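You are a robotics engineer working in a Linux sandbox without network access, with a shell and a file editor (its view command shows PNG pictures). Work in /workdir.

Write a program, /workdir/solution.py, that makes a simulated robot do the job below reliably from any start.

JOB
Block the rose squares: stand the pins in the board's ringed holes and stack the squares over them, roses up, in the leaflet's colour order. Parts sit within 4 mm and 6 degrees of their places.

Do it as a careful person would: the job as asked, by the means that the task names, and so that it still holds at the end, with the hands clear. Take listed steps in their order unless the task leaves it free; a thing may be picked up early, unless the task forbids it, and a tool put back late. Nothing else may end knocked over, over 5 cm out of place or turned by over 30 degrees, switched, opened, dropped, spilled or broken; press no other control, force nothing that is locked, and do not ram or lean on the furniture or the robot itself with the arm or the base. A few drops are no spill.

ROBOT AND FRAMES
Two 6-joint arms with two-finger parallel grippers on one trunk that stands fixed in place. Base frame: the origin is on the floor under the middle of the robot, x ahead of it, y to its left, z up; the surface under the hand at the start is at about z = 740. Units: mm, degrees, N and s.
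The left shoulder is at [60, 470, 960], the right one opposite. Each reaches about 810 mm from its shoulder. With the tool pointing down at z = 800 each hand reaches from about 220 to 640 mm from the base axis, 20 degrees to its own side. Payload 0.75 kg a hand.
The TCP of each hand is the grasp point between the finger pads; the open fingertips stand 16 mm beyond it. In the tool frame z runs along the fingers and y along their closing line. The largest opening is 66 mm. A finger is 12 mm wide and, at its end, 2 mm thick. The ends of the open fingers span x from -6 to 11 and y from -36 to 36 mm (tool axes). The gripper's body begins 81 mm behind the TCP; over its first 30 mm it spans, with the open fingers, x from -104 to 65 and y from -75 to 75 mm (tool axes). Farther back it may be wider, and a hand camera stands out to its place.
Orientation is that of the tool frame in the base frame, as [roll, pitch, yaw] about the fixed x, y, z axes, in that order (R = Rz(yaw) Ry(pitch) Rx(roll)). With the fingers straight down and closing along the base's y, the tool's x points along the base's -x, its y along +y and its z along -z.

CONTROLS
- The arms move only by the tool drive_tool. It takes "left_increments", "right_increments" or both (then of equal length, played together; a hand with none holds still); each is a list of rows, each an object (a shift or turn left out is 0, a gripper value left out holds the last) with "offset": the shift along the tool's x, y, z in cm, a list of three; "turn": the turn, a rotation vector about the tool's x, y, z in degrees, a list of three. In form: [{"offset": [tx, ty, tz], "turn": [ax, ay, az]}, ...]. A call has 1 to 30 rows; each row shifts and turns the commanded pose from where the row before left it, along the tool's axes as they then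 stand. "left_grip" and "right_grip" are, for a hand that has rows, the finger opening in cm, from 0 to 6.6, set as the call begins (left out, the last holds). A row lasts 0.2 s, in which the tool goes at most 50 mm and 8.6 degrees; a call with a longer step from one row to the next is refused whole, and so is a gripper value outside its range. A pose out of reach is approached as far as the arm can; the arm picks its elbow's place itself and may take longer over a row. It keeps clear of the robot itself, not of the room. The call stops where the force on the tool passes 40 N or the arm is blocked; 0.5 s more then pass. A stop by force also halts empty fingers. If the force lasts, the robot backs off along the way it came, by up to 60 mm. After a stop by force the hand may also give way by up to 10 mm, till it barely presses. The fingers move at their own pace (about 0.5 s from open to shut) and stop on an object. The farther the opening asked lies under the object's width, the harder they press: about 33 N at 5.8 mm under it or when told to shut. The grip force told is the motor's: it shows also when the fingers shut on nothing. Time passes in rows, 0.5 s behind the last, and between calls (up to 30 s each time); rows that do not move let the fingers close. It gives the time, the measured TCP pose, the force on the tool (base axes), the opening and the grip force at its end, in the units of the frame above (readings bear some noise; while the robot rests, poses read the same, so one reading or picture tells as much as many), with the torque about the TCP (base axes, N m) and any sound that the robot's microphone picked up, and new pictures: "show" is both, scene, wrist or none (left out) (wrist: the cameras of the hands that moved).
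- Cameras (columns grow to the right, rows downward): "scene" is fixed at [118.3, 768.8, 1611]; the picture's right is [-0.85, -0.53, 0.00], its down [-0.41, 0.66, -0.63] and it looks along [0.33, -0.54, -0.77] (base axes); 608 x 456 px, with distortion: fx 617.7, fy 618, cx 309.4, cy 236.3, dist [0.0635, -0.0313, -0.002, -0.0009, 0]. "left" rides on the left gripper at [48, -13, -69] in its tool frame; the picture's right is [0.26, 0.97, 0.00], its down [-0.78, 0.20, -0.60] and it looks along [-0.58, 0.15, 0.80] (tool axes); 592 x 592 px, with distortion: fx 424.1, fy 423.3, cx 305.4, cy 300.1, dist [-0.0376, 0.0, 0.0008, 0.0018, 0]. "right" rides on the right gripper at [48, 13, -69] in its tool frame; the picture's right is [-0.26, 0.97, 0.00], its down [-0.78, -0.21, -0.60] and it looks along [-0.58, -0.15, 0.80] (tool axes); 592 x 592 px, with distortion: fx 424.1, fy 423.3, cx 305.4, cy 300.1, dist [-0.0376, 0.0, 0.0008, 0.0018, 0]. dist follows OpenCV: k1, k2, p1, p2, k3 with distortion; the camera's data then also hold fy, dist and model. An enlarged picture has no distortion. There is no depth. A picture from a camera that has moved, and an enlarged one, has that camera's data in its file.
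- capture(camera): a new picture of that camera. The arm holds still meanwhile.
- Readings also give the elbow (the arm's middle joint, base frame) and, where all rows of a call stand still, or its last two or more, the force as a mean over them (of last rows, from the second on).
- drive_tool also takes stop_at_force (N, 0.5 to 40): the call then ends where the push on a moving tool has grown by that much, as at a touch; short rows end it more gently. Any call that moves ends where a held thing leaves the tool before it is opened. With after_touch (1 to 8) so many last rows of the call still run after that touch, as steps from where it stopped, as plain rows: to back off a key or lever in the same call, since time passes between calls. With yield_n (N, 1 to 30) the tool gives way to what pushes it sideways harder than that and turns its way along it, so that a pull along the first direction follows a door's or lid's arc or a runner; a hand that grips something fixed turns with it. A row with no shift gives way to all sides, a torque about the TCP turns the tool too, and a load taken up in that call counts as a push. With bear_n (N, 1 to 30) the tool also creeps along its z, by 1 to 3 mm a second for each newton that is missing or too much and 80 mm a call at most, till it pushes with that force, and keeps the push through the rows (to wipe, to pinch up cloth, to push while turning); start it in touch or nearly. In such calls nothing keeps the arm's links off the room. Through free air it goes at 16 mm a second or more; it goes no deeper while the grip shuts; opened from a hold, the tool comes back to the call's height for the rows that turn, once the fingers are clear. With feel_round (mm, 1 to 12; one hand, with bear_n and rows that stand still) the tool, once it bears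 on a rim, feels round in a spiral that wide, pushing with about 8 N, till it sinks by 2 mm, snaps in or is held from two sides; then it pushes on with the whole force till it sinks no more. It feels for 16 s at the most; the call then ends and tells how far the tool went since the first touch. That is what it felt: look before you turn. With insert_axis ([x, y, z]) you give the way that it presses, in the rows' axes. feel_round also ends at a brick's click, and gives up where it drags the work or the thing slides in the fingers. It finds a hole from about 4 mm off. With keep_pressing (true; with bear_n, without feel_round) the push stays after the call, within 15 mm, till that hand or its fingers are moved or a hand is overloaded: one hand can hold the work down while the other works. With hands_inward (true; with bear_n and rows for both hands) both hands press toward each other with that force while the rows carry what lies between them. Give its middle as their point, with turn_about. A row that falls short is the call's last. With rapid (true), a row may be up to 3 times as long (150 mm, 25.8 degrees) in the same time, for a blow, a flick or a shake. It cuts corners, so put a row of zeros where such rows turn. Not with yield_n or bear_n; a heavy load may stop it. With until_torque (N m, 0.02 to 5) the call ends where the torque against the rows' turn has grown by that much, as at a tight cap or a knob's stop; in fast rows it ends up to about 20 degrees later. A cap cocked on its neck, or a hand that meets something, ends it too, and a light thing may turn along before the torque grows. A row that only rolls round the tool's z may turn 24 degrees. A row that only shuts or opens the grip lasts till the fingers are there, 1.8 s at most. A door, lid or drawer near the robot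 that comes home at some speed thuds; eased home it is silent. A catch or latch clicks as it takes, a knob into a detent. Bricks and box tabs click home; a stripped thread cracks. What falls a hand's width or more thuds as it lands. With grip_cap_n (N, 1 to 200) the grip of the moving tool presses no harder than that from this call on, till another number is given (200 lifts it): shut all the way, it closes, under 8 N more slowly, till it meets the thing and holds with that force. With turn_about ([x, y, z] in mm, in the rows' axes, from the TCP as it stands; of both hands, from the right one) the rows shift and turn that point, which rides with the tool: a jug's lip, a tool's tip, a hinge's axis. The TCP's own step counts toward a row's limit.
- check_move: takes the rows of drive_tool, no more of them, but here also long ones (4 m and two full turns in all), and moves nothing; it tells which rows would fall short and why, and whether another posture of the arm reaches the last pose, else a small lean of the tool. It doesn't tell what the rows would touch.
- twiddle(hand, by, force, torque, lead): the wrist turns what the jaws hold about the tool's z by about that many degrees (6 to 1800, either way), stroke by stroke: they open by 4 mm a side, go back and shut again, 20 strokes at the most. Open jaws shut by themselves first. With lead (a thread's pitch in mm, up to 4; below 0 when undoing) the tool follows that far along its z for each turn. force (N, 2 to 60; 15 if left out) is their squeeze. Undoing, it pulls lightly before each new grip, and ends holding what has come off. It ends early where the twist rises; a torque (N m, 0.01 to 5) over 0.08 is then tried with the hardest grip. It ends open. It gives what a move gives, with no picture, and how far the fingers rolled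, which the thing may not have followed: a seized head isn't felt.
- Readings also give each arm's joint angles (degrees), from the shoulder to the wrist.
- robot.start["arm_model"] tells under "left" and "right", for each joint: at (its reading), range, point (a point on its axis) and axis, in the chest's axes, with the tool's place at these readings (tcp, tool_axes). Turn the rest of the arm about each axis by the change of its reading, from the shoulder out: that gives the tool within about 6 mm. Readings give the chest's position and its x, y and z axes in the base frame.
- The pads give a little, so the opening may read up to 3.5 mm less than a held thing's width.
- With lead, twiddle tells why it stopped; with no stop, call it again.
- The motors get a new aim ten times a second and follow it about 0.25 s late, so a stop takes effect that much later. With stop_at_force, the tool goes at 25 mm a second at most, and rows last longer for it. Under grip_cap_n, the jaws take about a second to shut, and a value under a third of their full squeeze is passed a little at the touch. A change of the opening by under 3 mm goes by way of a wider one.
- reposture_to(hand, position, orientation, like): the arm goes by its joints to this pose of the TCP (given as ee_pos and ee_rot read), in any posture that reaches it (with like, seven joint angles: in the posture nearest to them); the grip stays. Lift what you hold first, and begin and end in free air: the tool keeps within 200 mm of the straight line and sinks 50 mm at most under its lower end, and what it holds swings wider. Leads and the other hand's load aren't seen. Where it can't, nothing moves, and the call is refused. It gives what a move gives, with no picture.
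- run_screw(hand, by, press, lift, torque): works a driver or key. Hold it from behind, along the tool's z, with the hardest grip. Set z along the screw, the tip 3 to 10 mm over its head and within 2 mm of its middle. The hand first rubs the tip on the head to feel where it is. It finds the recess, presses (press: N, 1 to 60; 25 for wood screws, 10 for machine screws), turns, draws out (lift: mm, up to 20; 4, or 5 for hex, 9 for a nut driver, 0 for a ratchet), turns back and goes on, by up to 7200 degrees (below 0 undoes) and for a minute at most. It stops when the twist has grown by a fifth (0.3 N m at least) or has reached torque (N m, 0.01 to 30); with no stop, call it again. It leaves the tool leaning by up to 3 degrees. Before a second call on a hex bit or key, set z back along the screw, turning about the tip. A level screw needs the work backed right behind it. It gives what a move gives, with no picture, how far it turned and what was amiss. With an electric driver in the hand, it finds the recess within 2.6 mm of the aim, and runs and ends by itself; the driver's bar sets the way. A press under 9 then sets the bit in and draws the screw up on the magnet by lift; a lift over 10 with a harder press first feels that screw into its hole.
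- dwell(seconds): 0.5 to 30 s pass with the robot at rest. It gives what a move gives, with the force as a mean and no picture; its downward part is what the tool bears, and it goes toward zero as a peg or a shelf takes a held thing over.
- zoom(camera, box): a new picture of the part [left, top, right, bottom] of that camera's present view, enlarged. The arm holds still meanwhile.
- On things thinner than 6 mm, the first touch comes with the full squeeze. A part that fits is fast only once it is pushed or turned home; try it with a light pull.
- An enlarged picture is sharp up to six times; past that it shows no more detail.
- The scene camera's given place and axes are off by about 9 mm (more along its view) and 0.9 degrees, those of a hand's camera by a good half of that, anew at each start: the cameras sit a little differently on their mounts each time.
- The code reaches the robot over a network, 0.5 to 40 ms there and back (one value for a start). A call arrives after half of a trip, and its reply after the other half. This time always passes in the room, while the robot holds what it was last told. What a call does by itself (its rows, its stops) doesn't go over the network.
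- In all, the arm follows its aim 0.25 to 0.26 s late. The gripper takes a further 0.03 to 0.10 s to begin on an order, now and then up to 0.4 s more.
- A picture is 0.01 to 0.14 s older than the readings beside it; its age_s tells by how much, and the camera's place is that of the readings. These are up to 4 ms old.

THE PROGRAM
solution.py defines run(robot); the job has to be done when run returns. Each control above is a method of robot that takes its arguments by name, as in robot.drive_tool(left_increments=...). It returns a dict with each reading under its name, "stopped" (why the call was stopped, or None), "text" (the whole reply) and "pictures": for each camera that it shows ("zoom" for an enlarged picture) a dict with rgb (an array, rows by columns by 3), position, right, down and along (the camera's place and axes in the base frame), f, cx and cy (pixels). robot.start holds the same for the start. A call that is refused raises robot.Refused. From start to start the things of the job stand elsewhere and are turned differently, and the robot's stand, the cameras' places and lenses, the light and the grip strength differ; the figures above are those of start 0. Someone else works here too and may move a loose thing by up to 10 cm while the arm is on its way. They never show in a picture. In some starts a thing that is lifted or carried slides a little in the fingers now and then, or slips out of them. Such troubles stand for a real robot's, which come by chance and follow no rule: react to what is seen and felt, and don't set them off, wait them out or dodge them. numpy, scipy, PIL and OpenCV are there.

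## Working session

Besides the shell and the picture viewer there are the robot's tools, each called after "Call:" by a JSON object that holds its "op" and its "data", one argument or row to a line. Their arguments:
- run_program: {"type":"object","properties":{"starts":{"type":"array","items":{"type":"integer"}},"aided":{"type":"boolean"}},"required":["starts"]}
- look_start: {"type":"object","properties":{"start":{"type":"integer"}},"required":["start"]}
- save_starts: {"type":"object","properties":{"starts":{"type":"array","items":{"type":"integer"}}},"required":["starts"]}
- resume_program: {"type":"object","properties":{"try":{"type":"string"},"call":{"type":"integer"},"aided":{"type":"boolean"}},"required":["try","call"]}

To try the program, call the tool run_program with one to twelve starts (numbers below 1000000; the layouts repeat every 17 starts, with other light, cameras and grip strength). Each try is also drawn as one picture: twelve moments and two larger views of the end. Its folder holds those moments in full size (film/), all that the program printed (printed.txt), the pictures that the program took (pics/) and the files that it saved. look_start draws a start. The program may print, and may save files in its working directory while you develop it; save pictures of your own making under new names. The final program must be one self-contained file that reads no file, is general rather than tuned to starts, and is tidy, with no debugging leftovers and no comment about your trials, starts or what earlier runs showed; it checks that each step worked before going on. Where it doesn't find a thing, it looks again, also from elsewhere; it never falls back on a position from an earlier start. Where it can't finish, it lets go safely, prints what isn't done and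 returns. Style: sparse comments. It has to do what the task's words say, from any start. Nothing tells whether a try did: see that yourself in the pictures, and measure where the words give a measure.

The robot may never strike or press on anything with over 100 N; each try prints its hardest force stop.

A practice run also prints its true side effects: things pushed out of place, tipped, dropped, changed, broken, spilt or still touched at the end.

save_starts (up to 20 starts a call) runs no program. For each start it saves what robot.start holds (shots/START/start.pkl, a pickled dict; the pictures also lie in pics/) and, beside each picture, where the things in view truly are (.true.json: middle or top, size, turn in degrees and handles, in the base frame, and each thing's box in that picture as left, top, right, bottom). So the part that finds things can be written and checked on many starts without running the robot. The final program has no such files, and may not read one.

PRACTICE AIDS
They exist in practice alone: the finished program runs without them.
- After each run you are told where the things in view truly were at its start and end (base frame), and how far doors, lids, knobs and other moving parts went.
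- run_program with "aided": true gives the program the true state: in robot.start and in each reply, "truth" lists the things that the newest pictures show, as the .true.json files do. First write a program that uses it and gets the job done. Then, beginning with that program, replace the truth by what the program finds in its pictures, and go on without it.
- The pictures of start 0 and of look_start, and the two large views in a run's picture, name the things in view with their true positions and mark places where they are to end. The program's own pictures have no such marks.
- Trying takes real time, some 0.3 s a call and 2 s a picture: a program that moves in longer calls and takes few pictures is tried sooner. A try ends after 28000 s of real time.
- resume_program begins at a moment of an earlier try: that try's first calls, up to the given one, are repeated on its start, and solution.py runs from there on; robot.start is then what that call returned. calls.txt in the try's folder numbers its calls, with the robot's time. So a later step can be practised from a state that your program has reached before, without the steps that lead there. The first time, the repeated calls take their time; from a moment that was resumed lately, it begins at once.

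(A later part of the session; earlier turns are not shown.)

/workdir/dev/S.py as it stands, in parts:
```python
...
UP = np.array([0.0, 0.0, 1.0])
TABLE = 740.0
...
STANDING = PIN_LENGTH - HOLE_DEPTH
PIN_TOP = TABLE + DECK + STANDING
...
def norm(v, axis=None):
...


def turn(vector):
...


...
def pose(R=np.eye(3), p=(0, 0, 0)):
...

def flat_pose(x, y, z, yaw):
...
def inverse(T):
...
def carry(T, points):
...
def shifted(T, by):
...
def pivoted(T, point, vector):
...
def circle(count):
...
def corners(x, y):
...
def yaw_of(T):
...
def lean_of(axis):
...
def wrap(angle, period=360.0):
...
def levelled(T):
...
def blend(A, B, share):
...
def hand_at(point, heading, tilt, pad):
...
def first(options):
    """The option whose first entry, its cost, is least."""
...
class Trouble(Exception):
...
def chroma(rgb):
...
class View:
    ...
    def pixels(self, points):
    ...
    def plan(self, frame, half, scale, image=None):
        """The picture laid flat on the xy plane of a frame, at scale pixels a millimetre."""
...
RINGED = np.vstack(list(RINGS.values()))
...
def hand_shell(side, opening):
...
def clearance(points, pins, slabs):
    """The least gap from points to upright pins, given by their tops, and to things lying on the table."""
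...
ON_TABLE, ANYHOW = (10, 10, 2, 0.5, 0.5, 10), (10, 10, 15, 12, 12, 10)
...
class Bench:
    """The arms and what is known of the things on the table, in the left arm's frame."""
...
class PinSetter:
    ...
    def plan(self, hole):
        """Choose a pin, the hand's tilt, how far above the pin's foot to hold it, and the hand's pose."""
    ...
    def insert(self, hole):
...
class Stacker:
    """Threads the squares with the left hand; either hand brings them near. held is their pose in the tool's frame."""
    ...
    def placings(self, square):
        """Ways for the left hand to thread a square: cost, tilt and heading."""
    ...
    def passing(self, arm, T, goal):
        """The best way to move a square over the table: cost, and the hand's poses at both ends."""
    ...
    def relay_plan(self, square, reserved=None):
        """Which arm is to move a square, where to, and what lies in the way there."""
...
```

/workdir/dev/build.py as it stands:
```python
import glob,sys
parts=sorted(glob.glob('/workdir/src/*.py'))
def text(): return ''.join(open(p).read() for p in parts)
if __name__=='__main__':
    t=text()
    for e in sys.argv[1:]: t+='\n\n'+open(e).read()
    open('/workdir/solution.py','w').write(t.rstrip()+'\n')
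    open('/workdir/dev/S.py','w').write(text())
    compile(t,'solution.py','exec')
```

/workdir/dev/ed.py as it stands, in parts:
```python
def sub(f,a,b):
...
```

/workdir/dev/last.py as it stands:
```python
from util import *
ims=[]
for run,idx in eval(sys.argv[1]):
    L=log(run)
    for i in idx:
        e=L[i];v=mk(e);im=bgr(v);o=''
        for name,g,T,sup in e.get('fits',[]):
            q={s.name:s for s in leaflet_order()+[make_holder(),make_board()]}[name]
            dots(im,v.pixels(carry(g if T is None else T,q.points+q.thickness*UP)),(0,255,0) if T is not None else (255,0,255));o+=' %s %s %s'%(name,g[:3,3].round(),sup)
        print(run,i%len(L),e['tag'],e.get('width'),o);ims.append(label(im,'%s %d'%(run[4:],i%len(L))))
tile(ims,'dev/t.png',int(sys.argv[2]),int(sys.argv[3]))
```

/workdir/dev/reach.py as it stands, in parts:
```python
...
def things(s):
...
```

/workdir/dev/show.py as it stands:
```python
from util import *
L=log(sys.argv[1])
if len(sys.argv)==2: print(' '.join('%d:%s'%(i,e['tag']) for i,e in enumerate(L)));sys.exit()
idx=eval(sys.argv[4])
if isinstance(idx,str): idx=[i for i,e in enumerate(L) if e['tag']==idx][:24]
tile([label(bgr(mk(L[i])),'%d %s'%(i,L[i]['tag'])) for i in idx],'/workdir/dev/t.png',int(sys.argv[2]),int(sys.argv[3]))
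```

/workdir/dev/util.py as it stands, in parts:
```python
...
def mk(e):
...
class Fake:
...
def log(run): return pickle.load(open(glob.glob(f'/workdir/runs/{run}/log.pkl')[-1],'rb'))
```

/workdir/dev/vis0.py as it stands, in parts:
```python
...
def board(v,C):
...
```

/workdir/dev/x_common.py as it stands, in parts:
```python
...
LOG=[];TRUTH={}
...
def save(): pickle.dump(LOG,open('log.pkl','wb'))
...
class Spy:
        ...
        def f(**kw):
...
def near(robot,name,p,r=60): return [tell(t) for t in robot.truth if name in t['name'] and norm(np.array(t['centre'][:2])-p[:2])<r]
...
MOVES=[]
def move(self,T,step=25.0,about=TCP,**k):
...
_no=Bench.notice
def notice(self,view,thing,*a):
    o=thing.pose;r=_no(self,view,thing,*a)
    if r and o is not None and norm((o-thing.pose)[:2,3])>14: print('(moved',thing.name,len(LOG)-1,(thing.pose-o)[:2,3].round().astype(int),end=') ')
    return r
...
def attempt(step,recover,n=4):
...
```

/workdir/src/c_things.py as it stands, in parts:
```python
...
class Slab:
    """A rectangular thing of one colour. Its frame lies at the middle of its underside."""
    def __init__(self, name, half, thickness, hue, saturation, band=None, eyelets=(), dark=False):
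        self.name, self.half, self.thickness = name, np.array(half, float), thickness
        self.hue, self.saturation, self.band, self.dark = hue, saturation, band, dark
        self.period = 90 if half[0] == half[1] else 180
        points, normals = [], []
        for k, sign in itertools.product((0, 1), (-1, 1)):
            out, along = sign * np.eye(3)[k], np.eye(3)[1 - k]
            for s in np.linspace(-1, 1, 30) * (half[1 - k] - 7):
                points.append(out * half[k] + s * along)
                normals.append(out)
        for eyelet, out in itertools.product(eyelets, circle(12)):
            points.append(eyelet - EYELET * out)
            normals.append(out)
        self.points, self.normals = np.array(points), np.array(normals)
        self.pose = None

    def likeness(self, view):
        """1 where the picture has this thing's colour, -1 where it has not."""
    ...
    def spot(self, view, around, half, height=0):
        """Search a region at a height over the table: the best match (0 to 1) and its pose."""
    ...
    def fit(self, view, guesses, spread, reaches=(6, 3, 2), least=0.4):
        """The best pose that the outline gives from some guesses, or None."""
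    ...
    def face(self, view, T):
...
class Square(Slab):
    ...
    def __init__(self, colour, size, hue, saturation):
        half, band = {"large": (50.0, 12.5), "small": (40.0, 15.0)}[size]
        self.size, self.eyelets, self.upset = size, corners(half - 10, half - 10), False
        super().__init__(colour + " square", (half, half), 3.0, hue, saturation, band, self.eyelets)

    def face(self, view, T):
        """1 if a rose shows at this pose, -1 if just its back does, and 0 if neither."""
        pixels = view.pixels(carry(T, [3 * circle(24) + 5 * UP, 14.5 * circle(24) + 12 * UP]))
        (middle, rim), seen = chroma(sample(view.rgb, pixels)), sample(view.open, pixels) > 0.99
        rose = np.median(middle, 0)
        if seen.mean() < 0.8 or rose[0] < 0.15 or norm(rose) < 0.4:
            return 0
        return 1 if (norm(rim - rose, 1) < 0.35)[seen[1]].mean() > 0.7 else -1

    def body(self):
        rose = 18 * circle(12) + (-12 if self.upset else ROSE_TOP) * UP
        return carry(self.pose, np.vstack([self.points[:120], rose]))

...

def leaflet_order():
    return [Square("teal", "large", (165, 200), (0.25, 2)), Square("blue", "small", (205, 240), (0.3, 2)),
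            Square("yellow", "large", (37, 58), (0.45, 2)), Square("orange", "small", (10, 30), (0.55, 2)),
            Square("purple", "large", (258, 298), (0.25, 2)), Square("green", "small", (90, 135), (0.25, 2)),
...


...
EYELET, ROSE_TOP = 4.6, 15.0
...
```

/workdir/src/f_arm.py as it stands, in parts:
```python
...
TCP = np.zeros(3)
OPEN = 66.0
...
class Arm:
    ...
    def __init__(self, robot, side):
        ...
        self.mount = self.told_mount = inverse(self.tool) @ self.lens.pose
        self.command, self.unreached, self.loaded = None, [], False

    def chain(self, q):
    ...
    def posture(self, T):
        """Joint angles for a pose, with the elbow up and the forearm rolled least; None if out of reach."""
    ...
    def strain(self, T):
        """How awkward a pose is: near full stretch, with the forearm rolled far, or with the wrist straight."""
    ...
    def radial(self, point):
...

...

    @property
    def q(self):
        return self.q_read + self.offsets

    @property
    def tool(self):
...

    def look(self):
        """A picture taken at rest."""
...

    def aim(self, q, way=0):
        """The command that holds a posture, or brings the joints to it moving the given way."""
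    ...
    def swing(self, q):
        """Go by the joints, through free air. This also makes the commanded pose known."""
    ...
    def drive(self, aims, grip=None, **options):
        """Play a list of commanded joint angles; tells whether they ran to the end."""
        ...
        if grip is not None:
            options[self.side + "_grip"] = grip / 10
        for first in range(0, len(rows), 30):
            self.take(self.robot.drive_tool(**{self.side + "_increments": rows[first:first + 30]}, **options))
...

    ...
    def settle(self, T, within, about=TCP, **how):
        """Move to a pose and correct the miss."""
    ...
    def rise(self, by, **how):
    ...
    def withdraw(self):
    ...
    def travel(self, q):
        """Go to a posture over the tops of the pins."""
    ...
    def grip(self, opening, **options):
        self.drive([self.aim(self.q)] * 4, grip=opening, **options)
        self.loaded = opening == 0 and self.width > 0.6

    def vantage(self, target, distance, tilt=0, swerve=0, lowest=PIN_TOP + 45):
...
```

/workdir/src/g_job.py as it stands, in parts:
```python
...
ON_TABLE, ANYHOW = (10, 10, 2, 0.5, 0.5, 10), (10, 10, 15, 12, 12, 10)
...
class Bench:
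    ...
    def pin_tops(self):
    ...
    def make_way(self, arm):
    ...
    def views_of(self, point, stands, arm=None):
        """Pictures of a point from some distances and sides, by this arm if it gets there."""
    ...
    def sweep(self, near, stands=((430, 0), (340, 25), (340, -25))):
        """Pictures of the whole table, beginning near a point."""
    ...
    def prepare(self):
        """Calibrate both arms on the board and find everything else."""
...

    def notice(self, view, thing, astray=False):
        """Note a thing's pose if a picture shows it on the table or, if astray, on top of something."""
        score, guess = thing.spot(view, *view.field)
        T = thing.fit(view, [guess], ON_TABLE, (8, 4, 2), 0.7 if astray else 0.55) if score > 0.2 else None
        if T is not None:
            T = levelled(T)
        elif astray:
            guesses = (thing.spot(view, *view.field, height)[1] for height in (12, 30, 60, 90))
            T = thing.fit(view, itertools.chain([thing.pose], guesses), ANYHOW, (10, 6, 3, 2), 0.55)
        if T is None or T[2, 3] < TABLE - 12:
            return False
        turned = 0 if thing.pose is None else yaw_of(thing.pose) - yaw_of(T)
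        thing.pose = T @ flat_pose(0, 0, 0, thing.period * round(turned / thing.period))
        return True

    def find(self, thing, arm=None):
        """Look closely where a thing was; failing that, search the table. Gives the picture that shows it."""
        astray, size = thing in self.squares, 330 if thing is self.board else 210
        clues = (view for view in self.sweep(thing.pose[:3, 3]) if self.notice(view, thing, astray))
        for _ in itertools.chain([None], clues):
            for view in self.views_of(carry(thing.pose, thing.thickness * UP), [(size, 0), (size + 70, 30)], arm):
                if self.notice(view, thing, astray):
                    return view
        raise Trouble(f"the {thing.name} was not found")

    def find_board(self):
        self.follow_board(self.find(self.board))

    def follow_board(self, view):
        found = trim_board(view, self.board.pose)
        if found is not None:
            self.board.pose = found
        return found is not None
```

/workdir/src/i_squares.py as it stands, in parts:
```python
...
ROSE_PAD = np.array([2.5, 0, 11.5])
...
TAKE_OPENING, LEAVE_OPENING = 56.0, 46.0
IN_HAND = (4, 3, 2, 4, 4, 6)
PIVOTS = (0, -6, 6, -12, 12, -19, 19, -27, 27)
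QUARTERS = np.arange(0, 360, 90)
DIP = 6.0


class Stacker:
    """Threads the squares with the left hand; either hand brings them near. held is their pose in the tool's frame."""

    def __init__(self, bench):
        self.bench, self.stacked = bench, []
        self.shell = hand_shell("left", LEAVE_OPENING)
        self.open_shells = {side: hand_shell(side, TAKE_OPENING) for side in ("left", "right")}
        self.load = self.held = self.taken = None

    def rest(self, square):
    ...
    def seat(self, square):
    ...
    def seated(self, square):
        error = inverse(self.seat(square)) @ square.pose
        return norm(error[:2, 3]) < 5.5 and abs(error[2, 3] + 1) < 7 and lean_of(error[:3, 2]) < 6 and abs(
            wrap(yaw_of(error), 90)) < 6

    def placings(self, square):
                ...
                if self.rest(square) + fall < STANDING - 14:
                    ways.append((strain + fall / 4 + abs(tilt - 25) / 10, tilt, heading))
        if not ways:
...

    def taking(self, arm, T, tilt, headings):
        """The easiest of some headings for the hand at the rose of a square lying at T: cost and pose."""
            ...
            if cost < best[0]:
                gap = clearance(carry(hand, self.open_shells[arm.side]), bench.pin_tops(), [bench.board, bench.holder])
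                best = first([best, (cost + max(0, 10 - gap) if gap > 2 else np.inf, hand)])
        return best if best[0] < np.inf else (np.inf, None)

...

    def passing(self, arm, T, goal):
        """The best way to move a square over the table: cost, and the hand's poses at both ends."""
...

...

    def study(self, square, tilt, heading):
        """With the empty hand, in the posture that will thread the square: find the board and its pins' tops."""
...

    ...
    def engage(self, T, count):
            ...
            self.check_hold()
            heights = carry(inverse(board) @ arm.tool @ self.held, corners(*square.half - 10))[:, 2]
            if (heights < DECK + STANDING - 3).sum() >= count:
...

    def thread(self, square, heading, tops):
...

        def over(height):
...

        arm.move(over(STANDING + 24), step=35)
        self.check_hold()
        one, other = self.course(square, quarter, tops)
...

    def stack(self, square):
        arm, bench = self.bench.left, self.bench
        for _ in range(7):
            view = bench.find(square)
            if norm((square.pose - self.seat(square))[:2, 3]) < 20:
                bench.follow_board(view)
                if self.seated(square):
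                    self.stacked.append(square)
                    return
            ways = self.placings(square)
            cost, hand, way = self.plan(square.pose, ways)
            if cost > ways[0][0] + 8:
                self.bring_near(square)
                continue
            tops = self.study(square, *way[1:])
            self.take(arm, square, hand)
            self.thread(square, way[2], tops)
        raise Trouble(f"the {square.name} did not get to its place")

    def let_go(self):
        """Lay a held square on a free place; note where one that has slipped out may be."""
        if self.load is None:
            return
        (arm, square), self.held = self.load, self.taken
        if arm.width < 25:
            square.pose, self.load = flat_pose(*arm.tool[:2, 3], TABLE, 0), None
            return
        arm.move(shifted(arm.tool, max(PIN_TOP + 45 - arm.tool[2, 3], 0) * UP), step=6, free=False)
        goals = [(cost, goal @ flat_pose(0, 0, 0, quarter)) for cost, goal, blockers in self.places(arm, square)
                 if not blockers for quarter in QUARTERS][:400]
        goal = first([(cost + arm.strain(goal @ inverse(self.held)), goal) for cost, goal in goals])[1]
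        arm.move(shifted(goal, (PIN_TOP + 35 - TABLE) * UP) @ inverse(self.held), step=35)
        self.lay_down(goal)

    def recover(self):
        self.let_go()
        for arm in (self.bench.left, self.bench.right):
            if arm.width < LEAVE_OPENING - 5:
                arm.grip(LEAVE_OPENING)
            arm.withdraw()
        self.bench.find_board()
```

```bash
cd /workdir; python3 dev/show.py 023_start12 | tr ' ' '\n' | awk -F: '{if($2!=p)printf "%s ", $0; p=$2}'; echo; python3 dev/last.py "[('023_start12',range(22,42))]" 5 320
```

```text
0:cal 22:teal 27:blue 32:yellow 37:orange 42:purple 
023_start12 22 teal 66.0  teal square [333. 343. 740.] [0.92]
023_start12 23 teal 56.0  teal square [333. 342. 738.] [0.84]
023_start12 24 teal 36.4  teal square [333. 342. 739.] [0.77]
023_start12 25 teal 66.0 
023_start12 26 teal 66.0 
023_start12 27 blue 66.0  blue square [ 313. -251.  740.] [0.98]
023_start12 28 blue 56.0  blue square [ 313. -252.  737.] [0.91]
023_start12 29 blue 36.4  blue square [ 313. -252.  738.] [0.71, 0.71, 0.61, 0.57, 0.43, 0.49, 0.0, 0.44, 0.32]
023_start12 30 blue 65.6 
023_start12 31 blue 65.6 
023_start12 32 yellow 65.6  yellow square [513. -65. 740.] [0.9]
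023_start12 33 yellow 55.6  yellow square [514. -66. 737.] [0.79]
023_start12 34 yellow 36.2  yellow square [515. -65. 737.] [0.0, 0.0, 0.0, 0.0, 0.0, 0.0, 0.0, 0.0, 0.0]
023_start12 35 yellow 66.0 
023_start12 36 yellow 66.0 
023_start12 37 orange 66.0  orange square [365. 492. 740.] [0.93]
023_start12 38 orange 56.0  orange square [366. 494. 737.] [0.88]
023_start12 39 orange 36.4  orange square [365. 493. 739.] [0.75]
023_start12 40 orange 66.0 
023_start12 41 orange 66.0 
```

View /workdir/dev/t.png

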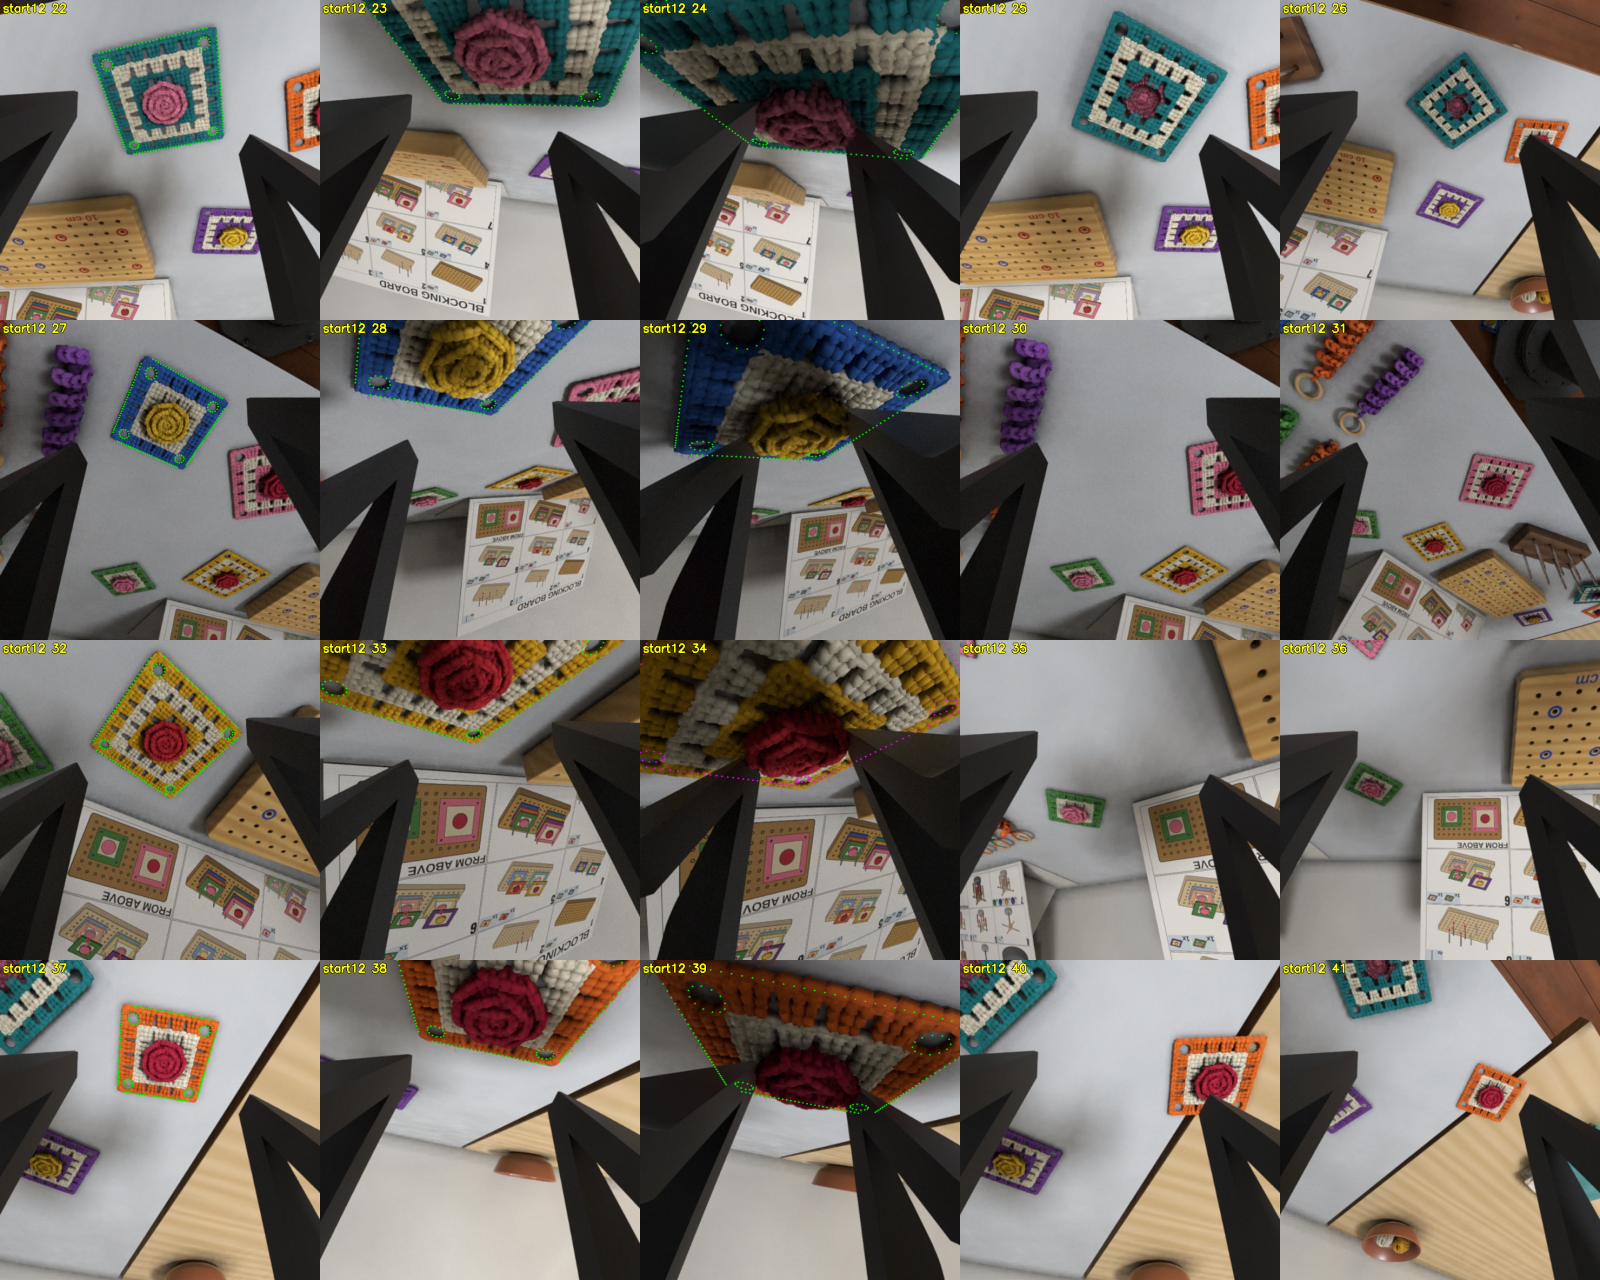

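```bash
cd /workdir; python3 - <<'E'
s=open('src/c_things.py').read()
a=s.index('        pixels = view.pixels(carry(T, [3 * circle(24)');b=s.index('    def body(self)')
s=s[:a]+'''        frame, radius = T @ pose(p=7 * UP), np.hypot(*np.mgrid[-28:29, -28:29])
        colours, seen = chroma(view.plan(frame, (28, 28), 1)), view.plan(frame, (28, 28), 1, view.open) > 0.99
        rose = np.median(colours[radius < 5], 0)
        if seen[radius < 20].mean() < 0.9 or rose[0] < 0.15 or norm(rose) < 0.4:
            return 0
        along, across = colours @ rose / (rose @ rose), colours @ [-rose[1], rose[0]] / (rose @ rose)
        own = self.area = ((along > 0.65) & (abs(across) < 0.35) & (radius < 28)).sum()
        return 1 if own > 950 else -1

'''+s[b:]
open('src/c_things.py','w').write(s)
E
cat > dev/t_face.py <<'E'
from util import *
import collections
names={s.name:s for s in leaflet_order()}
rows=collections.defaultdict(list)
for run in eval(sys.argv[1]):
    for i,e in enumerate(log(run)):
        fs=[f for f in e.get('fits',[]) if f[2] is not None and f[0] in names]
        if run=='023_start12' and i in(25,26):
            v=mk(e);q=names['teal square'];g=q.spot(v,[337,363],(100,100),12)[1];fs=[(q.name,g,q.fit(v,[g],ANYHOW),0)];print(fs[0][2])
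        if not fs or e['width']<60: continue
        v=mk(e)
        for name,g,T,sup in fs:
            q=names[name];q.area=0;f=q.face(v,T)
            tr=[t for t in e['truth'] if 'square' in t['name'] and norm(np.array(t['centre'][:2])-T[:2,3])<30 and t['tilt']>90]
            if f: rows[name,bool(tr)].append(q.area)
for k,v in sorted(rows.items()): print(k,len(v),np.sort(v)[:4],np.sort(v)[-4:])
E
cat > dev/p4.py <<'E'
from util import *
def sim(s):
    b=Bench(Fake(s));T=things(s);bd=[t for t in T if 'board' in t['name']][0];b.board.pose=flat_pose(*bd['centre'][:2],740,bd['yaw'])
    P=[t for t in T if t['name']=='blocking pin'];b.holder.pose=flat_pose(*np.mean([p['centre'] for p in P],0)[:2],740,P[0]['yaw'])
    Q=[t for t in T if 'square' in t['name']]
    for q,t in zip([b.squares[i] for i in(0,2,4,6,1,3,5)],Q): q.pose=flat_pose(*t['centre'][:2],740,t['yaw'])
    b.ground=cv2.convexHull(np.vstack([carry(t.pose,corners(*t.half)) for t in[b.board,b.holder]+b.squares])[:,:2].astype(np.float32))
    return b
def tilt(h): return 180-lean_of(h[:3,2])
if __name__=='__main__':
  for s in eval(sys.argv[1]):
    b=sim(s);b.stocked=[];b.standing=list(RINGED);S=Stacker(b);o=['%2d'%s];t0=time.time()
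    try:
        for q in b.squares:
            ways=S.placings(q)
            for _ in range(4):
                cost,_,way=S.plan(q.pose,ways)
                if cost<=ways[0][0]+8: break
                m=q;arm,goal,bl=S.relay_plan(q)
                if bl: r=Slab('p',q.half,0,None,None);r.pose=goal;m=bl[0];arm,goal,_=S.relay_plan(m,r)
                c,h,t=S.passing(arm,m.pose,goal);o.append('[%s %s t%.0f c%.0f]'%(arm.side[0],m.name[:2],tilt(h),c));m.pose=goal
            o.append('%s t%d c%.0f'%(q.name[:2],way[1],cost));S.stacked.append(q)
    except Trouble as e: o.append(str(e))
    print(' '.join(o),'%.0fs'%(time.time()-t0),flush=True)
E
python3 dev/build.py; python3 dev/t_face.py "['023_start12','020_start8','020_start11','020_start10','020_start9','019_start0','019_start1','020_start6']" & python3 dev/p4.py "range(17)"; wait
```

```text
 0 te t20 c6 [r bl t15 c3] bl t10 c9 ye t40 c5 or t10 c5 pu t20 c2 [r gr t20 c1] gr t25 c2 pi t25 c3 4s
[[  0.58  -0.81   0.   333.7 ]
 [  0.81   0.58   0.   357.71]
 [ -0.     0.     1.   748.72]
 [  0.     0.     0.     1.  ]]
[[  0.58  -0.81   0.01 334.33]
 [  0.81   0.58   0.01 358.33]
 [ -0.02  -0.     1.   746.11]
 [  0.     0.     0.     1.  ]]
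('blue square', False) 36 [1099 1099 1127 1147] [1284 1290 1297 1322]
('green square', False) 40 [1188 1192 1192 1193] [1445 1629 1638 1695]
('green square', True) 6 [618 629 630 646] [630 646 647 654]
('orange square', False) 20 [1101 1106 1132 1149] [1206 1208 1210 1211]
('pink square', False) 31 [1224 1226 1227 1228] [1296 1308 1316 1325]
('purple square', False) 20 [1147 1148 1153 1156] [1220 1221 1226 1237]
('teal square', False) 21 [1176 1181 1187 1194] [1265 1266 1268 1278]
('teal square', True) 2 [693 725] [693 725]
('yellow square', False) 32 [1157 1175 1177 1186] [1288 1297 1302 1360]
 1 te t10 c3 [r bl t30 c6] bl t20 c10 ye t30 c5 or t20 c8 pu t25 c1 [r gr t35 c5] gr t20 c3 pi t25 c1 10s
 2 te t10 c3 [r bl t15 c1] bl t20 c11 [r ye t20 c1] ye t15 c2 [l or t10 c2] or t20 c7 pu t20 c2 [r gr t20 c1] gr t25 c2 pi t35 c3 14s
 3 te t10 c2 [l pi t30 c6] [r bl t5 c3] bl t25 c11 [r ye t25 c1] ye t25 c2 or t25 c11 pu t20 c2 [r gr t15 c2] gr t25 c3 pi t15 c2 16s
 4 te t10 c3 [l pi t20 c1] [r bl t20 c1] bl t25 c9 [r ye t35 c5] ye t20 c3 or t20 c12 pu t15 c3 [r gr t30 c3] gr t25 c3 pi t20 c1 20s
 5 te t10 c3 bl t30 c12 [l pi t20 c1] [r ye t30 c1] ye t15 c3 or t20 c10 pu t25 c0 [r gr t20 c0] gr t25 c3 pi t15 c2 17s
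 6 te t25 c4 [r bl t15 c3] [l bl t30 c9] bl t45 c16 [l pi t45 c14] [r ye t25 c0] ye t35 c5 or t45 c12 pu t25 c3 [r gr t20 c2] gr t45 c5 pi t25 c3 12s
 7 te t10 c4 [r bl t15 c2] bl t10 c6 ye t30 c4 or t10 c3 pu t15 c2 [r gr t20 c2] gr t10 c3 pi t25 c2 4s
 8 te t10 c2 [r bl t15 c2] bl t25 c9 [r ye t20 c2] ye t20 c1 or t10 c11 pu t20 c2 [r gr t20 c1] gr t20 c4 pi t25 c1 12s
 9 te t10 c3 [l pi t20 c4] [r bl t15 c2] bl t10 c6 [r ye t20 c1] ye t20 c2 or t10 c4 pu t25 c1 [r gr t20 c0] gr t10 c3 pi t15 c2 23s
10 te t10 c2 [l pi t15 c2] [r bl t15 c2] bl t10 c6 [r ye t30 c5] ye t25 c1 or t10 c3 pu t25 c2 [r gr t25 c1] gr t25 c3 pi t20 c2 35s
11 te t10 c3 [r bl t10 c2] bl t10 c9 [r ye t20 c1] ye t15 c3 or t10 c7 pu t20 c1 [r gr t20 c1] gr t20 c3 pi t30 c4 9s
12 te t10 c2 [r bl t10 c2] bl t10 c8 ye t40 c7 or t10 c4 pu t15 c3 [r gr t20 c1] gr t25 c2 pi t25 c1 3s
13 te t10 c3 [l pi t20 c1] [r bl t10 c1] bl t10 c10 ye t40 c7 or t10 c7 pu t20 c2 [r gr t30 c4] gr t20 c4 pi t15 c2 15s
14 te t15 c2 [l pi t35 c7] [r bl t15 c2] bl t30 c10 [r ye t25 c2] ye t20 c2 or t30 c12 pu t25 c0 [r gr t20 c1] gr t30 c2 pi t20 c1 7s
15 te t30 c7 [r bl t10 c3] [l bl t20 c0] bl t45 c12 [r pi t20 c2] [r ye t35 c5] ye t30 c4 or t45 c13 pu t30 c3 [r gr t20 c2] gr t35 c9 [r pi t20 c1] pi t30 c4 12s
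16 te t10 c2 [r bl t10 c3] bl t30 c10 [l pi t35 c11] [r ye t25 c3] ye t25 c1 or t30 c11 pu t15 c2 [r gr t15 c2] gr t30 c2 pi t15 c2 6s
```

```bash
cd /workdir; python3 -c "import cv2;print(cv2.__version__,hasattr(cv2,'approxPolyN'))"
python3 - <<'E'
import sys; sys.path.insert(0,'dev')
from ed import sub
sub('src/c_things.py','''        own = self.area = ((along > 0.65) & (abs(across) < 0.35) & (radius < 28)).sum()
        return 1 if own > 950 else -1
''','''        return 1 if ((along > 0.65) & (abs(across) < 0.35) & (radius < 28)).sum() > 900 else -1

    def glimpses(self, view):
        """Poses, however tilted, that explain the largest patches of this colour."""
        mask = cv2.morphologyEx(np.uint8(self.likeness(view) * view.open > 0), cv2.MORPH_CLOSE, np.ones((7, 7)))
        hulls = [cv2.convexHull(patch) for patch in cv2.findContours(mask, cv2.RETR_EXTERNAL, cv2.CHAIN_APPROX_SIMPLE)[0]]
        for hull in sorted(hulls, key=cv2.contourArea, reverse=True)[:4]:
            if len(hull) > 4 and cv2.contourArea(hull) > 800:
                quad = cv2.approxPolyN(hull, 4).reshape(-1, 2).astype(float)
                found = cv2.solvePnPGeneric(corners(*self.half)[[0, 1, 3, 2]], quad, view.K, view.dist, flags=cv2.SOLVEPNP_IPPE)
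                for r, t in zip(*found[1:3]):
                    T = view.pose @ pose(cv2.Rodrigues(r)[0], t.ravel())
                    if TABLE - 25 < T[2, 3] < PIN_TOP + 50:
                        yield T if carry(inverse(T), view.eye)[2] > 0 else T @ pose(turn([180, 0, 0]))
''')
s=open('src/c_things.py').read()
a=s.index('    def body(self)');b=s.index('def leaflet_order')
s=s[:a]+'''    def height(self):
        """Of its lowest point, over the table."""
        rose = 16 * circle(12) + (self.thickness - ROSE_TOP if self.upset else ROSE_TOP) * UP
        return carry(self.pose, np.vstack([corners(*self.half), rose]))[:, 2].min() - TABLE

    def lies_well(self):
        return not self.upset and is_flat(self.pose)


def is_flat(T):
    return lean_of(T[:3, 2]) < 5 and T[2, 3] < TABLE + 6


'''+s[b:]
open('src/c_things.py','w').write(s)

sub('src/f_arm.py','self.command, self.unreached, self.loaded = None, [], False','self.command, self.unreached, self.shut = None, [], False')
sub('src/f_arm.py','''        self.drive([self.aim(self.q)] * 4, grip=opening, **options)
        self.loaded = opening == 0 and self.width > 0.6
''','''        self.drive([self.aim(self.q)] * 4, grip=opening, **options)
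''')
sub('src/f_arm.py','''            options[self.side + "_grip"] = grip / 10
''','''            options[self.side + "_grip"], self.shut = grip / 10, grip == 0
''')
sub('src/f_arm.py','''    def look(self):''','''    @property
    def loaded(self):
        return self.shut and self.width > 0.6

    def look(self):''')

s=open('src/g_job.py').read()
a=s.index('    def notice(self');b=s.index('    def find_board(self)')
s=s[:a]+'''    def notice(self, view, thing, astray=False):
        """Note a thing's pose if a picture shows it flat on the table or, if astray, lying anyhow."""
        T = None
        if astray:
            T = thing.fit(view, itertools.chain([thing.pose], thing.glimpses(view)), ANYHOW, (10, 6, 3, 2), 0.55)
        if T is None or is_flat(T) or T[2, 3] < TABLE - 12:
            score, guess = thing.spot(view, *view.field)
            T = thing.fit(view, [guess], ON_TABLE, (8, 4, 2), 0.55) if score > 0.2 else None
            T = None if T is None else levelled(T)
        face = 0 if T is None else thing.face(view, T)
        if not face:
            return False
        turned = 0 if thing.pose is None else yaw_of(thing.pose) - yaw_of(T)
        thing.pose, thing.upset = T @ flat_pose(0, 0, 0, thing.period * round(turned / thing.period)), face < 0
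        if astray and not thing.lies_well() and thing.height() < 8:
            ray = T[:3, 3] - view.eye
            thing.pose = shifted(thing.pose, -thing.height() * ray / ray[2])
        return True

    def find(self, thing, arm=None):
        """Look closely where a thing was; failing that, search the table. Gives the picture that shows it."""
        astray, size = thing in self.squares, 330 if thing is self.board else 210
        clues = (view for view in self.sweep(thing.pose[:3, 3]) if self.notice(view, thing, astray))
        for _ in itertools.chain([None], clues):
            for stand in (size, 0), (size + 70, 30), (size + 70, -30), (size, 0):
                point = carry(thing.pose, thing.thickness * UP)
                for view in self.views_of(point, [stand], arm):
                    if self.notice(view, thing, astray) and norm((thing.pose[:3, 3] - point)[:2]) < 60:
                        return view
        raise Trouble(f"the {thing.name} was not found")

    def gap(self, points, others=()):
        """The room between points and the pins, the blocks, other things and the leaflet that leans behind the board."""
        back = carry(self.board.pose, corners(*self.board.half))[:, 0].max() + 15
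        return min(clearance(points, self.pin_tops(), [self.board, self.holder, *others]),
                   (back + 0.3 * (points[:, 2] - TABLE) - points[:, 0]).min() if others else np.inf)

'''+s[b:]
open('src/g_job.py','w').write(s)
sub('src/c_things.py','''        self.pose = None

    def likeness''','''        self.pose, self.upset = None, False

    def likeness''')
sub('src/c_things.py','''self.size, self.eyelets, self.upset = size, corners(half - 10, half - 10), False''','''self.size, self.eyelets = size, corners(half - 10, half - 10)''')

f='src/i_squares.py'
sub(f,'''DIP = 6.0
''','''DIP = 6.0
PINCH_OPENING, PINCH_SLOPE = 32.0, 55.0


def awkward(square, tilt):
    """The more the hand tilts, the less of a held square's outline its camera sees."""
    return abs(tilt - 23) / 10 + max(0, tilt + square.half[0] - 80) / 1.5
''')
sub(f,'''        self.load = self.held = self.taken = None
''','''        self.load = self.held = self.taken = self.fallen = None
        self.in_sight = False
''')
sub(f,'''fall / 4 + abs(tilt - 25) / 10, tilt''','''fall / 4 + awkward(square, tilt), tilt''')
sub(f,'''        return norm(error[:2, 3]) < 5.5 and abs(error[2, 3] + 1) < 7 and lean_of(error[:3, 2]) < 6 and abs(
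            wrap(yaw_of(error), 90)) < 6''','''        return (not square.upset and norm(error[:2, 3]) < 5.5 and abs(error[2, 3] + 1) < 7
                and lean_of(error[:3, 2]) < 6 and abs(wrap(yaw_of(error), 90)) < 6)''')
sub(f,'''                gap = clearance(carry(hand, self.open_shells[arm.side]), bench.pin_tops(), [bench.board, bench.holder])
''','''                gap = bench.gap(carry(hand, self.open_shells[arm.side]))
''')
s=open(f).read()
a=s.index('    def passing(self');b=s.index('    def study(self')
s=s[:a]+'''    def passing(self, arm, square, goal):
        """The best way to move a square over the table: cost, and the hand's poses at both ends."""
        best, T = (np.inf, None, None), square.pose
        for tilt, swerve in itertools.product((25, 20, 30, 15, 35, 10, 40, 5, 45, 0), (0, -15, 15, -30, 30, -45, 45)):
            heading = arm.radial(goal[:3, 3]) + swerve
            cost, there = self.taking(arm, goal, tilt, [heading])
            cost += awkward(square, tilt)
            if cost < best[0]:
                more, here = self.taking(arm, T, tilt, heading - yaw_of(goal) + yaw_of(T) + QUARTERS)
                best = first([best, (cost + more, here, there)])
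        return best

    def neighbours(self, square):
        return [other for other in self.bench.squares if other is not square and other not in self.stacked]

    def places(self, arm, square, free, reserved=None):
        """Places on the table for a square, near the left arm if may be, with the squares that lie in the way."""
        bench, others, found = self.bench, self.neighbours(square), []
        grid = np.mgrid[200:bench.board.pose[0, 3] + 60:10, -400:600:10].reshape(2, -1).T
        grid = grid[[cv2.pointPolygonTest(bench.ground, point.tolist(), True) > square.half[0] - 8 for point in grid]]
        own, left = (norm(grid - each.shoulder[:2], 1) for each in (arm, bench.left))
        effort = (np.maximum(own - 600, 0) / 10 + np.maximum(left - 580, 0) / 8 + np.maximum(400 - left, 0) / 12
                  + norm(grid - square.pose[:2, 3], 1) / 150 + 20 * (grid[:, 0] > bench.board.pose[0, 3]))
        for yaw in range(0, 90, 15):
            gap = np.min([thing.gaps(square.half, grid, yaw) for thing in (bench.board, bench.holder, reserved) if thing], 0)
            gaps = np.array([other.gaps(square.half, grid, yaw) for other in others]).reshape(len(others), len(grid))
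            blocked = gaps < 9
            gap = np.minimum(gap, np.where(blocked, 20, gaps).min(0, initial=20))
            cost = effort + (20 - gap) / 3 + 12 * blocked.sum(0)
            fit = (gap > 9) & (own > 280) & (own < 720) & (blocked.sum(0) == 0 if free else left < 700)
            found += [(cost[i], flat_pose(*grid[i], TABLE, yaw), list(itertools.compress(others, blocked[:, i])))
                      for i in np.nonzero(fit)[0]]
        return sorted(found, key=lambda option: option[0])

    def arms_near(self, square):
        return [arm for arm in (self.bench.left, self.bench.right) if norm((square.pose[:3, 3] - arm.shoulder)[:2]) < 760]

    def relay_plan(self, square, free, reserved=None):
        """Which arm is to move a square, where to, and what lies in the way there; None if there is no way."""
        best, ways = (np.inf, None), self.placings(square)
        for arm in self.arms_near(square):
            for cost, goal, blockers in self.places(arm, square, free, reserved)[:60:2]:
                cost += min(self.plan(goal, ways)[0] - ways[0][0], 20 if free else 60)
                if cost < best[0]:
                    more = self.passing(arm, square, goal)[0]
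                    best = first([best, (cost + more, (arm, goal, blockers))])
                    if more == np.inf and not square.lies_well():
                        break
        return best[1]

    def bring_near(self, square):
        """Move a square, or first one that is in its way, to where the left hand can take it well."""
        way = self.relay_plan(square, False)
        if way and way[2]:
            reserved = Slab("place", square.half, 0, None, None)
            reserved.pose, square = way[1], way[2][0]
            way = self.relay_plan(square, True, reserved)
        if way is None:
            raise Trouble(f"there is no way to move the {square.name}")
        self.relay(square, *way[:2])

    def is_free(self, arm, square, goal):
        others = [self.bench.holder] + self.neighbours(square)
        for view in self.bench.views_of(goal[:3, 3], [(330, 0)], arm):
            for thing in others:
                self.bench.notice(view, thing)
        return min(thing.gaps(square.half, goal[None, :2, 3], yaw_of(goal))[0] for thing in others) > 5

    def relay(self, square, arm, goal):
        if not self.is_free(arm, square, goal):
            return
        self.bench.find(square, arm)
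        _, here, there = self.passing(arm, square, goal)
        if square.upset:
            self.fallen = square
        elif here is not None:
            goal = there @ inverse(here) @ square.pose
            self.take(arm, square, here)
            self.convey(goal @ inverse(self.held))
            self.check_hold()
            self.lay_down(flat_pose(*goal[:2, 3], TABLE, yaw_of(goal)))

    def convey(self, end):
        """Carry the held square till the hand is above a pose; it keeps low as far as the way is clear."""
        arm, square = self.load
        points = np.vstack([self.open_shells[arm.side], carry(self.held, square.points)])
        way = [blend(arm.tool, shifted(end, (arm.tool - end)[2, 3] * UP), share) for share in np.linspace(0, 1, 25)]
        clear = list(itertools.takewhile(lambda T: arm.strain(T) < np.inf and self.bench.gap(carry(T, points)) > 14, way))
        if len(clear) > 3:
            arm.move(clear[-1], step=35)
            self.check_grip()
        if len(clear) < len(way) or end[2, 3] > arm.tool[2, 3]:
            arm.rise(max(PIN_TOP + 18 - (arm.tool @ self.held)[2, 3], 1))
            self.check_grip()
            arm.move(shifted(end, max((arm.tool - end)[2, 3], 0) * UP), step=35)

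    def lay_down(self, goal):
        (arm, square), middle = self.load, self.held[:3, 3]
        if arm.strain(goal @ inverse(self.held)) == np.inf:
            self.held = self.taken
        arm.settle(shifted(goal, 10 * UP) @ inverse(self.held), 2.0, middle)
        self.check_grip()
        arm.move(shifted(goal, -2 * UP) @ inverse(self.held), 4, middle, free=False)
        square.pose, self.load = goal, None
        arm.grip(TAKE_OPENING)
        arm.rise(30, step=10)

    def take(self, arm, square, hand):
        self.bench.make_way(arm)
        arm.travel(arm.posture(shifted(hand, 100 * UP)))
        arm.settle(shifted(hand, 35 * UP), 2.0, grip=TAKE_OPENING)
        flat = square.lies_well()
        found = square.fit(arm.look(), [square.pose], ON_TABLE if flat else (10, 10, 4, 3, 3, 10), (8, 4, 2))
        if found is None:
            raise Trouble(f"the {square.name} is not where it was")
        hand, square.pose = found @ inverse(square.pose) @ hand, found
        arm.settle(shifted(hand, 6 * UP), 1.5, ROSE_PAD, step=12)
        arm.move(hand, 3, ROSE_PAD, free=False)
        arm.grip(0)
        if arm.width < 25:
            arm.unreached.append(hand)
            raise Trouble(f"the fingers missed the {square.name}")
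        self.load, self.held, self.in_sight = (arm, square), inverse(arm.tool) @ square.pose, False
        self.taken = self.held
        self.check_hold()
        arm.move(shifted(arm.tool, 12 * UP), step=6)
        if flat:
            arm.rise(22)
        else:
            arm.move(shifted(arm.tool, max(PIN_TOP + 12 - TABLE - square.height(), 20) * UP), step=6, free=False)
        self.check_grip()

    def check_grip(self):
        arm, square = self.load
        if arm.width < 25:
            raise Trouble(f"the {square.name} slipped out of the fingers")

    def check_hold(self):
        """Measure how the square sits in the fingers, if enough of its outline shows."""
        self.check_grip()
        arm, square = self.load
        guesses = [arm.tool @ pivoted(self.held, ROSE_PAD, [0, angle, 0]) for angle in PIVOTS]
        found = square.fit(arm.look(), guesses, IN_HAND)
        if found is not None:
            self.held = inverse(arm.tool) @ found
        if found is None and self.in_sight or lean_of((inverse(self.taken) @ self.held)[:3, 2]) > 22:
            raise Trouble(f"the {square.name} has turned in the fingers")
        self.in_sight = found is not None

    def pinches(self, arm, square, T, rolls=(1, -1)):
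        """Ways to pinch an edge of a square lying at T.

        Each has its cost, its roll, and the hand's poses: before the edge, with one finger under it,
        and with that edge raised till the cloth lies along the fingers.
        """
        shell, half, normal, options = hand_shell(arm.side, PINCH_OPENING), square.half[0], T[:3, 2], []
        for out, roll in itertools.product(circle(4) @ T[:3, :3].T, rolls):
            middle = carry(T, 1.5 * UP)
            lift = turn(max(PINCH_SLOPE - 90 + lean_of(out), 0) * np.cross(out, normal))
            R = lift @ np.c_[np.cross(out, roll * normal), roll * normal, -out]
            under = pose(R, middle + (half - 11) * out - 10 * normal - R @ [2.5, -roll * PINCH_OPENING / 2, 16])
            hands = [shifted(under, 24 * out), under, pose(R, middle + half * (2 * lift @ out - out) - 2.5 * R[:, 0])]
            cost = max(arm.strain(hand) for hand in hands + [shifted(hands[0], 90 * UP), shifted(hands[2], 110 * UP)])
            if cost < np.inf and out[2] > -0.2:
                points = np.vstack([carry(hand, shell) for hand in hands[:2]])
                gap = min(self.bench.gap(points, self.neighbours(square)), points[:, 2].min() - TABLE + 9)
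                options += [(cost + max(0, 8 - gap) * 3 - 10 * out[2], roll, hands)] * (gap > -1)
        return options

    def turn_over(self, square):
        """Take a square by an edge and lay it on a free place, rose up."""
        bench, options = self.bench, [(np.inf, None)]
        for arm in self.arms_near(square):
            for cost, roll, _ in self.pinches(arm, square, square.pose):
                for more, goal, _ in self.places(arm, square, True)[:90:6]:
                    for last, _, hands in self.pinches(arm, square, shifted(goal, 12 * UP), [-roll if square.upset else roll]):
                        options.append((cost + more / 2 + last, (arm, roll, goal, hands[2])))
        if first(options)[1] is None:
            raise Trouble(f"there is no way to pick up the {square.name}")
        arm, roll, goal, end = first(options)[1]
        if not self.is_free(arm, square, goal):
            return
        bench.find(square, arm)
        options = self.pinches(arm, square, square.pose, [roll])
        if not options:
            return
        before, under, raised = first(options)[2]
        arm.travel(arm.posture(shifted(before, 90 * UP)))
        arm.settle(shifted(before, 10 * UP), 1.5, grip=PINCH_OPENING)
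        arm.settle(before, 1.0, step=4, free=False)
        arm.move(under, 4, free=False)
        arm.move(raised, 6, free=False)
        arm.grip(0)
        if not arm.loaded:
            arm.unreached.append(under)
            raise Trouble(f"the fingers missed the {square.name}")
        arm.move(shifted(raised, 110 * UP), 10, free=False)
        arm.swing(arm.posture(shifted(end, 110 * UP)))
        arm.move(shifted(end, -7 * UP), 15)
        square.pose = goal
        arm.grip(OPEN)
        arm.move(shifted(arm.tool, end[:3, 2] * [-70, -70, 0]), 12)

    def rescue(self, square):
        way = None if square.upset or lean_of(square.pose[:3, 2]) > 40 else self.relay_plan(square, True)
        if way:
            self.relay(square, *way[:2])
        else:
            self.turn_over(square)

'''+s[b:]
a=s.index('    def stack(self')
s=s[:a]+'''    def stack(self, square):
        arm, bench = self.bench.left, self.bench
        for _ in range(9):
            loose = self.fallen or square
            view = bench.find(loose)
            if loose is square and norm((square.pose - self.seat(square))[:2, 3]) < 20:
                bench.follow_board(view)
                if self.seated(square):
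                    self.stacked.append(square)
                    self.fallen = None
                    return
            if not loose.lies_well():
                self.rescue(loose)
                continue
            self.fallen, ways = None, self.placings(square)
            cost, hand, way = self.plan(square.pose, ways)
            if cost > ways[0][0] + 8:
                self.bring_near(square)
            elif loose is square:
                tops = self.study(square, *way[1:])
                self.take(arm, square, hand)
                self.thread(square, way[2], tops)
        raise Trouble(f"the {square.name} did not get to its place")

    def let_go(self):
        """Lay a held square on a free place; note where one that has slipped out may be."""
        if self.load is None:
            return
        (arm, square), self.held = self.load, self.taken
        self.fallen = square
        if arm.width < 25:
            square.pose, self.load = flat_pose(*arm.tool[:2, 3], TABLE, 0), None
            return
        arm.move(shifted(arm.tool, max(PIN_TOP + 45 - arm.tool[2, 3], 0) * UP), step=6, free=False)
        goals = [(cost, goal @ flat_pose(0, 0, 0, quarter))
                 for cost, goal, _ in self.places(arm, square, True)[:100] for quarter in QUARTERS]
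        goal = first([(cost + arm.strain(goal @ inverse(self.held)), goal) for cost, goal in goals])[1]
        arm.move(shifted(goal, (PIN_TOP + 35 - TABLE) * UP) @ inverse(self.held), step=35)
        self.lay_down(goal)

    def recover(self):
        self.let_go()
        for arm in (self.bench.left, self.bench.right):
            if arm.width < LEAVE_OPENING - 5:
                arm.grip(LEAVE_OPENING)
            arm.withdraw()
        self.bench.find_board()
'''
s=s.replace('''        arm.move(over(STANDING + 24), step=35)
''','''        self.convey(over(STANDING + 24))
''').replace('corners(*square.half - 10)','square.eyelets')
open(f,'w').write(s)
sub('dev/p4.py','S.relay_plan(q)','S.relay_plan(q,False)');sub('dev/p4.py','S.relay_plan(m,r)','S.relay_plan(m,True,r)');sub('dev/p4.py','S.passing(arm,m.pose,goal)','S.passing(arm,m,goal)')
E
cat > dev/x9.py <<'E'
def toss(s,q,arm,roll,tilt,z=108):
    b=s.bench;b.find(q,arm);c,hand=first([s.taking(arm,q.pose,t,[arm.radial(q.pose[:3,3])]) for t in (38,)])
    s.take(arm,q,hand);p=q.pose[:3,3]+z*UP
    Ts=[hand_at(p,arm.radial(p)+sw,tilt,TCP)@pose(turn([0,0,r])) for sw in range(-90,91,15) for r in (roll,-roll)]
    T=first([(max(arm.strain(T),arm.strain(shifted(T,60*UP))),T) for T in Ts if clearance(carry(T,s.open_shells[arm.side]),b.pin_tops(),[b.board])>10 and carry(T,s.open_shells[arm.side])[:,2].min()>765])[1]
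    arm.rise(130);arm.swing(arm.posture(shifted(T,60*UP)));arm.move(T)
    arm.grip(OPEN);s.load=None;arm.rise(60)
def mend(s,q):
    for _ in range(4):
        s.bench.find(q)
        print('|',len(LOG)-1,q.pose[:3,3].round().astype(int),round(lean_of(q.pose[:3,2])),'UPSET'*q.upset,[x[10:] for x in near(SPY[0],'square',q.pose[:3,3],30)],end=' ')
        if q.lies_well(): return
        s.rescue(q)
def run(robot):
    robot=SPY[0]=Spy(robot);b=B[0]=Bench(robot)
    try:
        b.prepare();s=Stacker(b)
        for q in [b.squares[i] for i in (0,2,4,5,3)]:
            TAG[0]=q.name.split()[0];arm=b.left if q.pose[1,3]>100 else b.right;print(TAG[0],end=' ')
            try: toss(s,q,arm,165,70);attempt(lambda:mend(s,q),s.recover,2)
            except Lost: pass
            print()
    finally: save();pickle.dump(MOVES,open('moves.pkl','wb'))
E
python3 dev/build.py dev/x_common.py dev/x9.py; cat > dev/p7.py <<'E'
from p4 import *
b=sim(12);S=Stacker(b)
for q in b.squares:
    T=shifted(q.pose,12*UP);t0=time.time()
    print(q.name,[[(round(c),r) for c,r,h in S.pinches(a,q,T)] for a in S.arms_near(q)],round(time.time()-t0,2))
c,r,h=first(S.pinches(b.left,b.squares[0],shifted(b.squares[0].pose,12*UP)))
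print(b.squares[0].pose[:3,3],r)
for H in h: print(H[:3],b.left.posture(H),carry(H,[[2.5,-16,16],[2.5,16,16]]))
E
python3 dev/p7.py
```

```text
4.12.0 TrueTraceback (most recent call last):
  File "/workdir/dev/p7.py", line 5, in <module>
    print(q.name,[[(round(c),r) for c,r,h in S.pinches(a,q,T)] for a in S.arms_near(q)],round(time.time()-t0,2))
                                             ~~~~~~~~~^^^^^^^
  File "/workdir/dev/S.py", line 1442, in pinches
    options += [(cost + max(0, 8 - gap) * 3 - 10 * out[2], roll, hands)] * (gap > -1)
               ~~~~~~~~~~~~~~~~~~~~~~~~~~~~~~~~~~~~~~~~~~~~~~~~~~~~~~~~~~^~~~~~~~~~~~
TypeError: can't multiply sequence by non-int of type 'numpy.bool'
```

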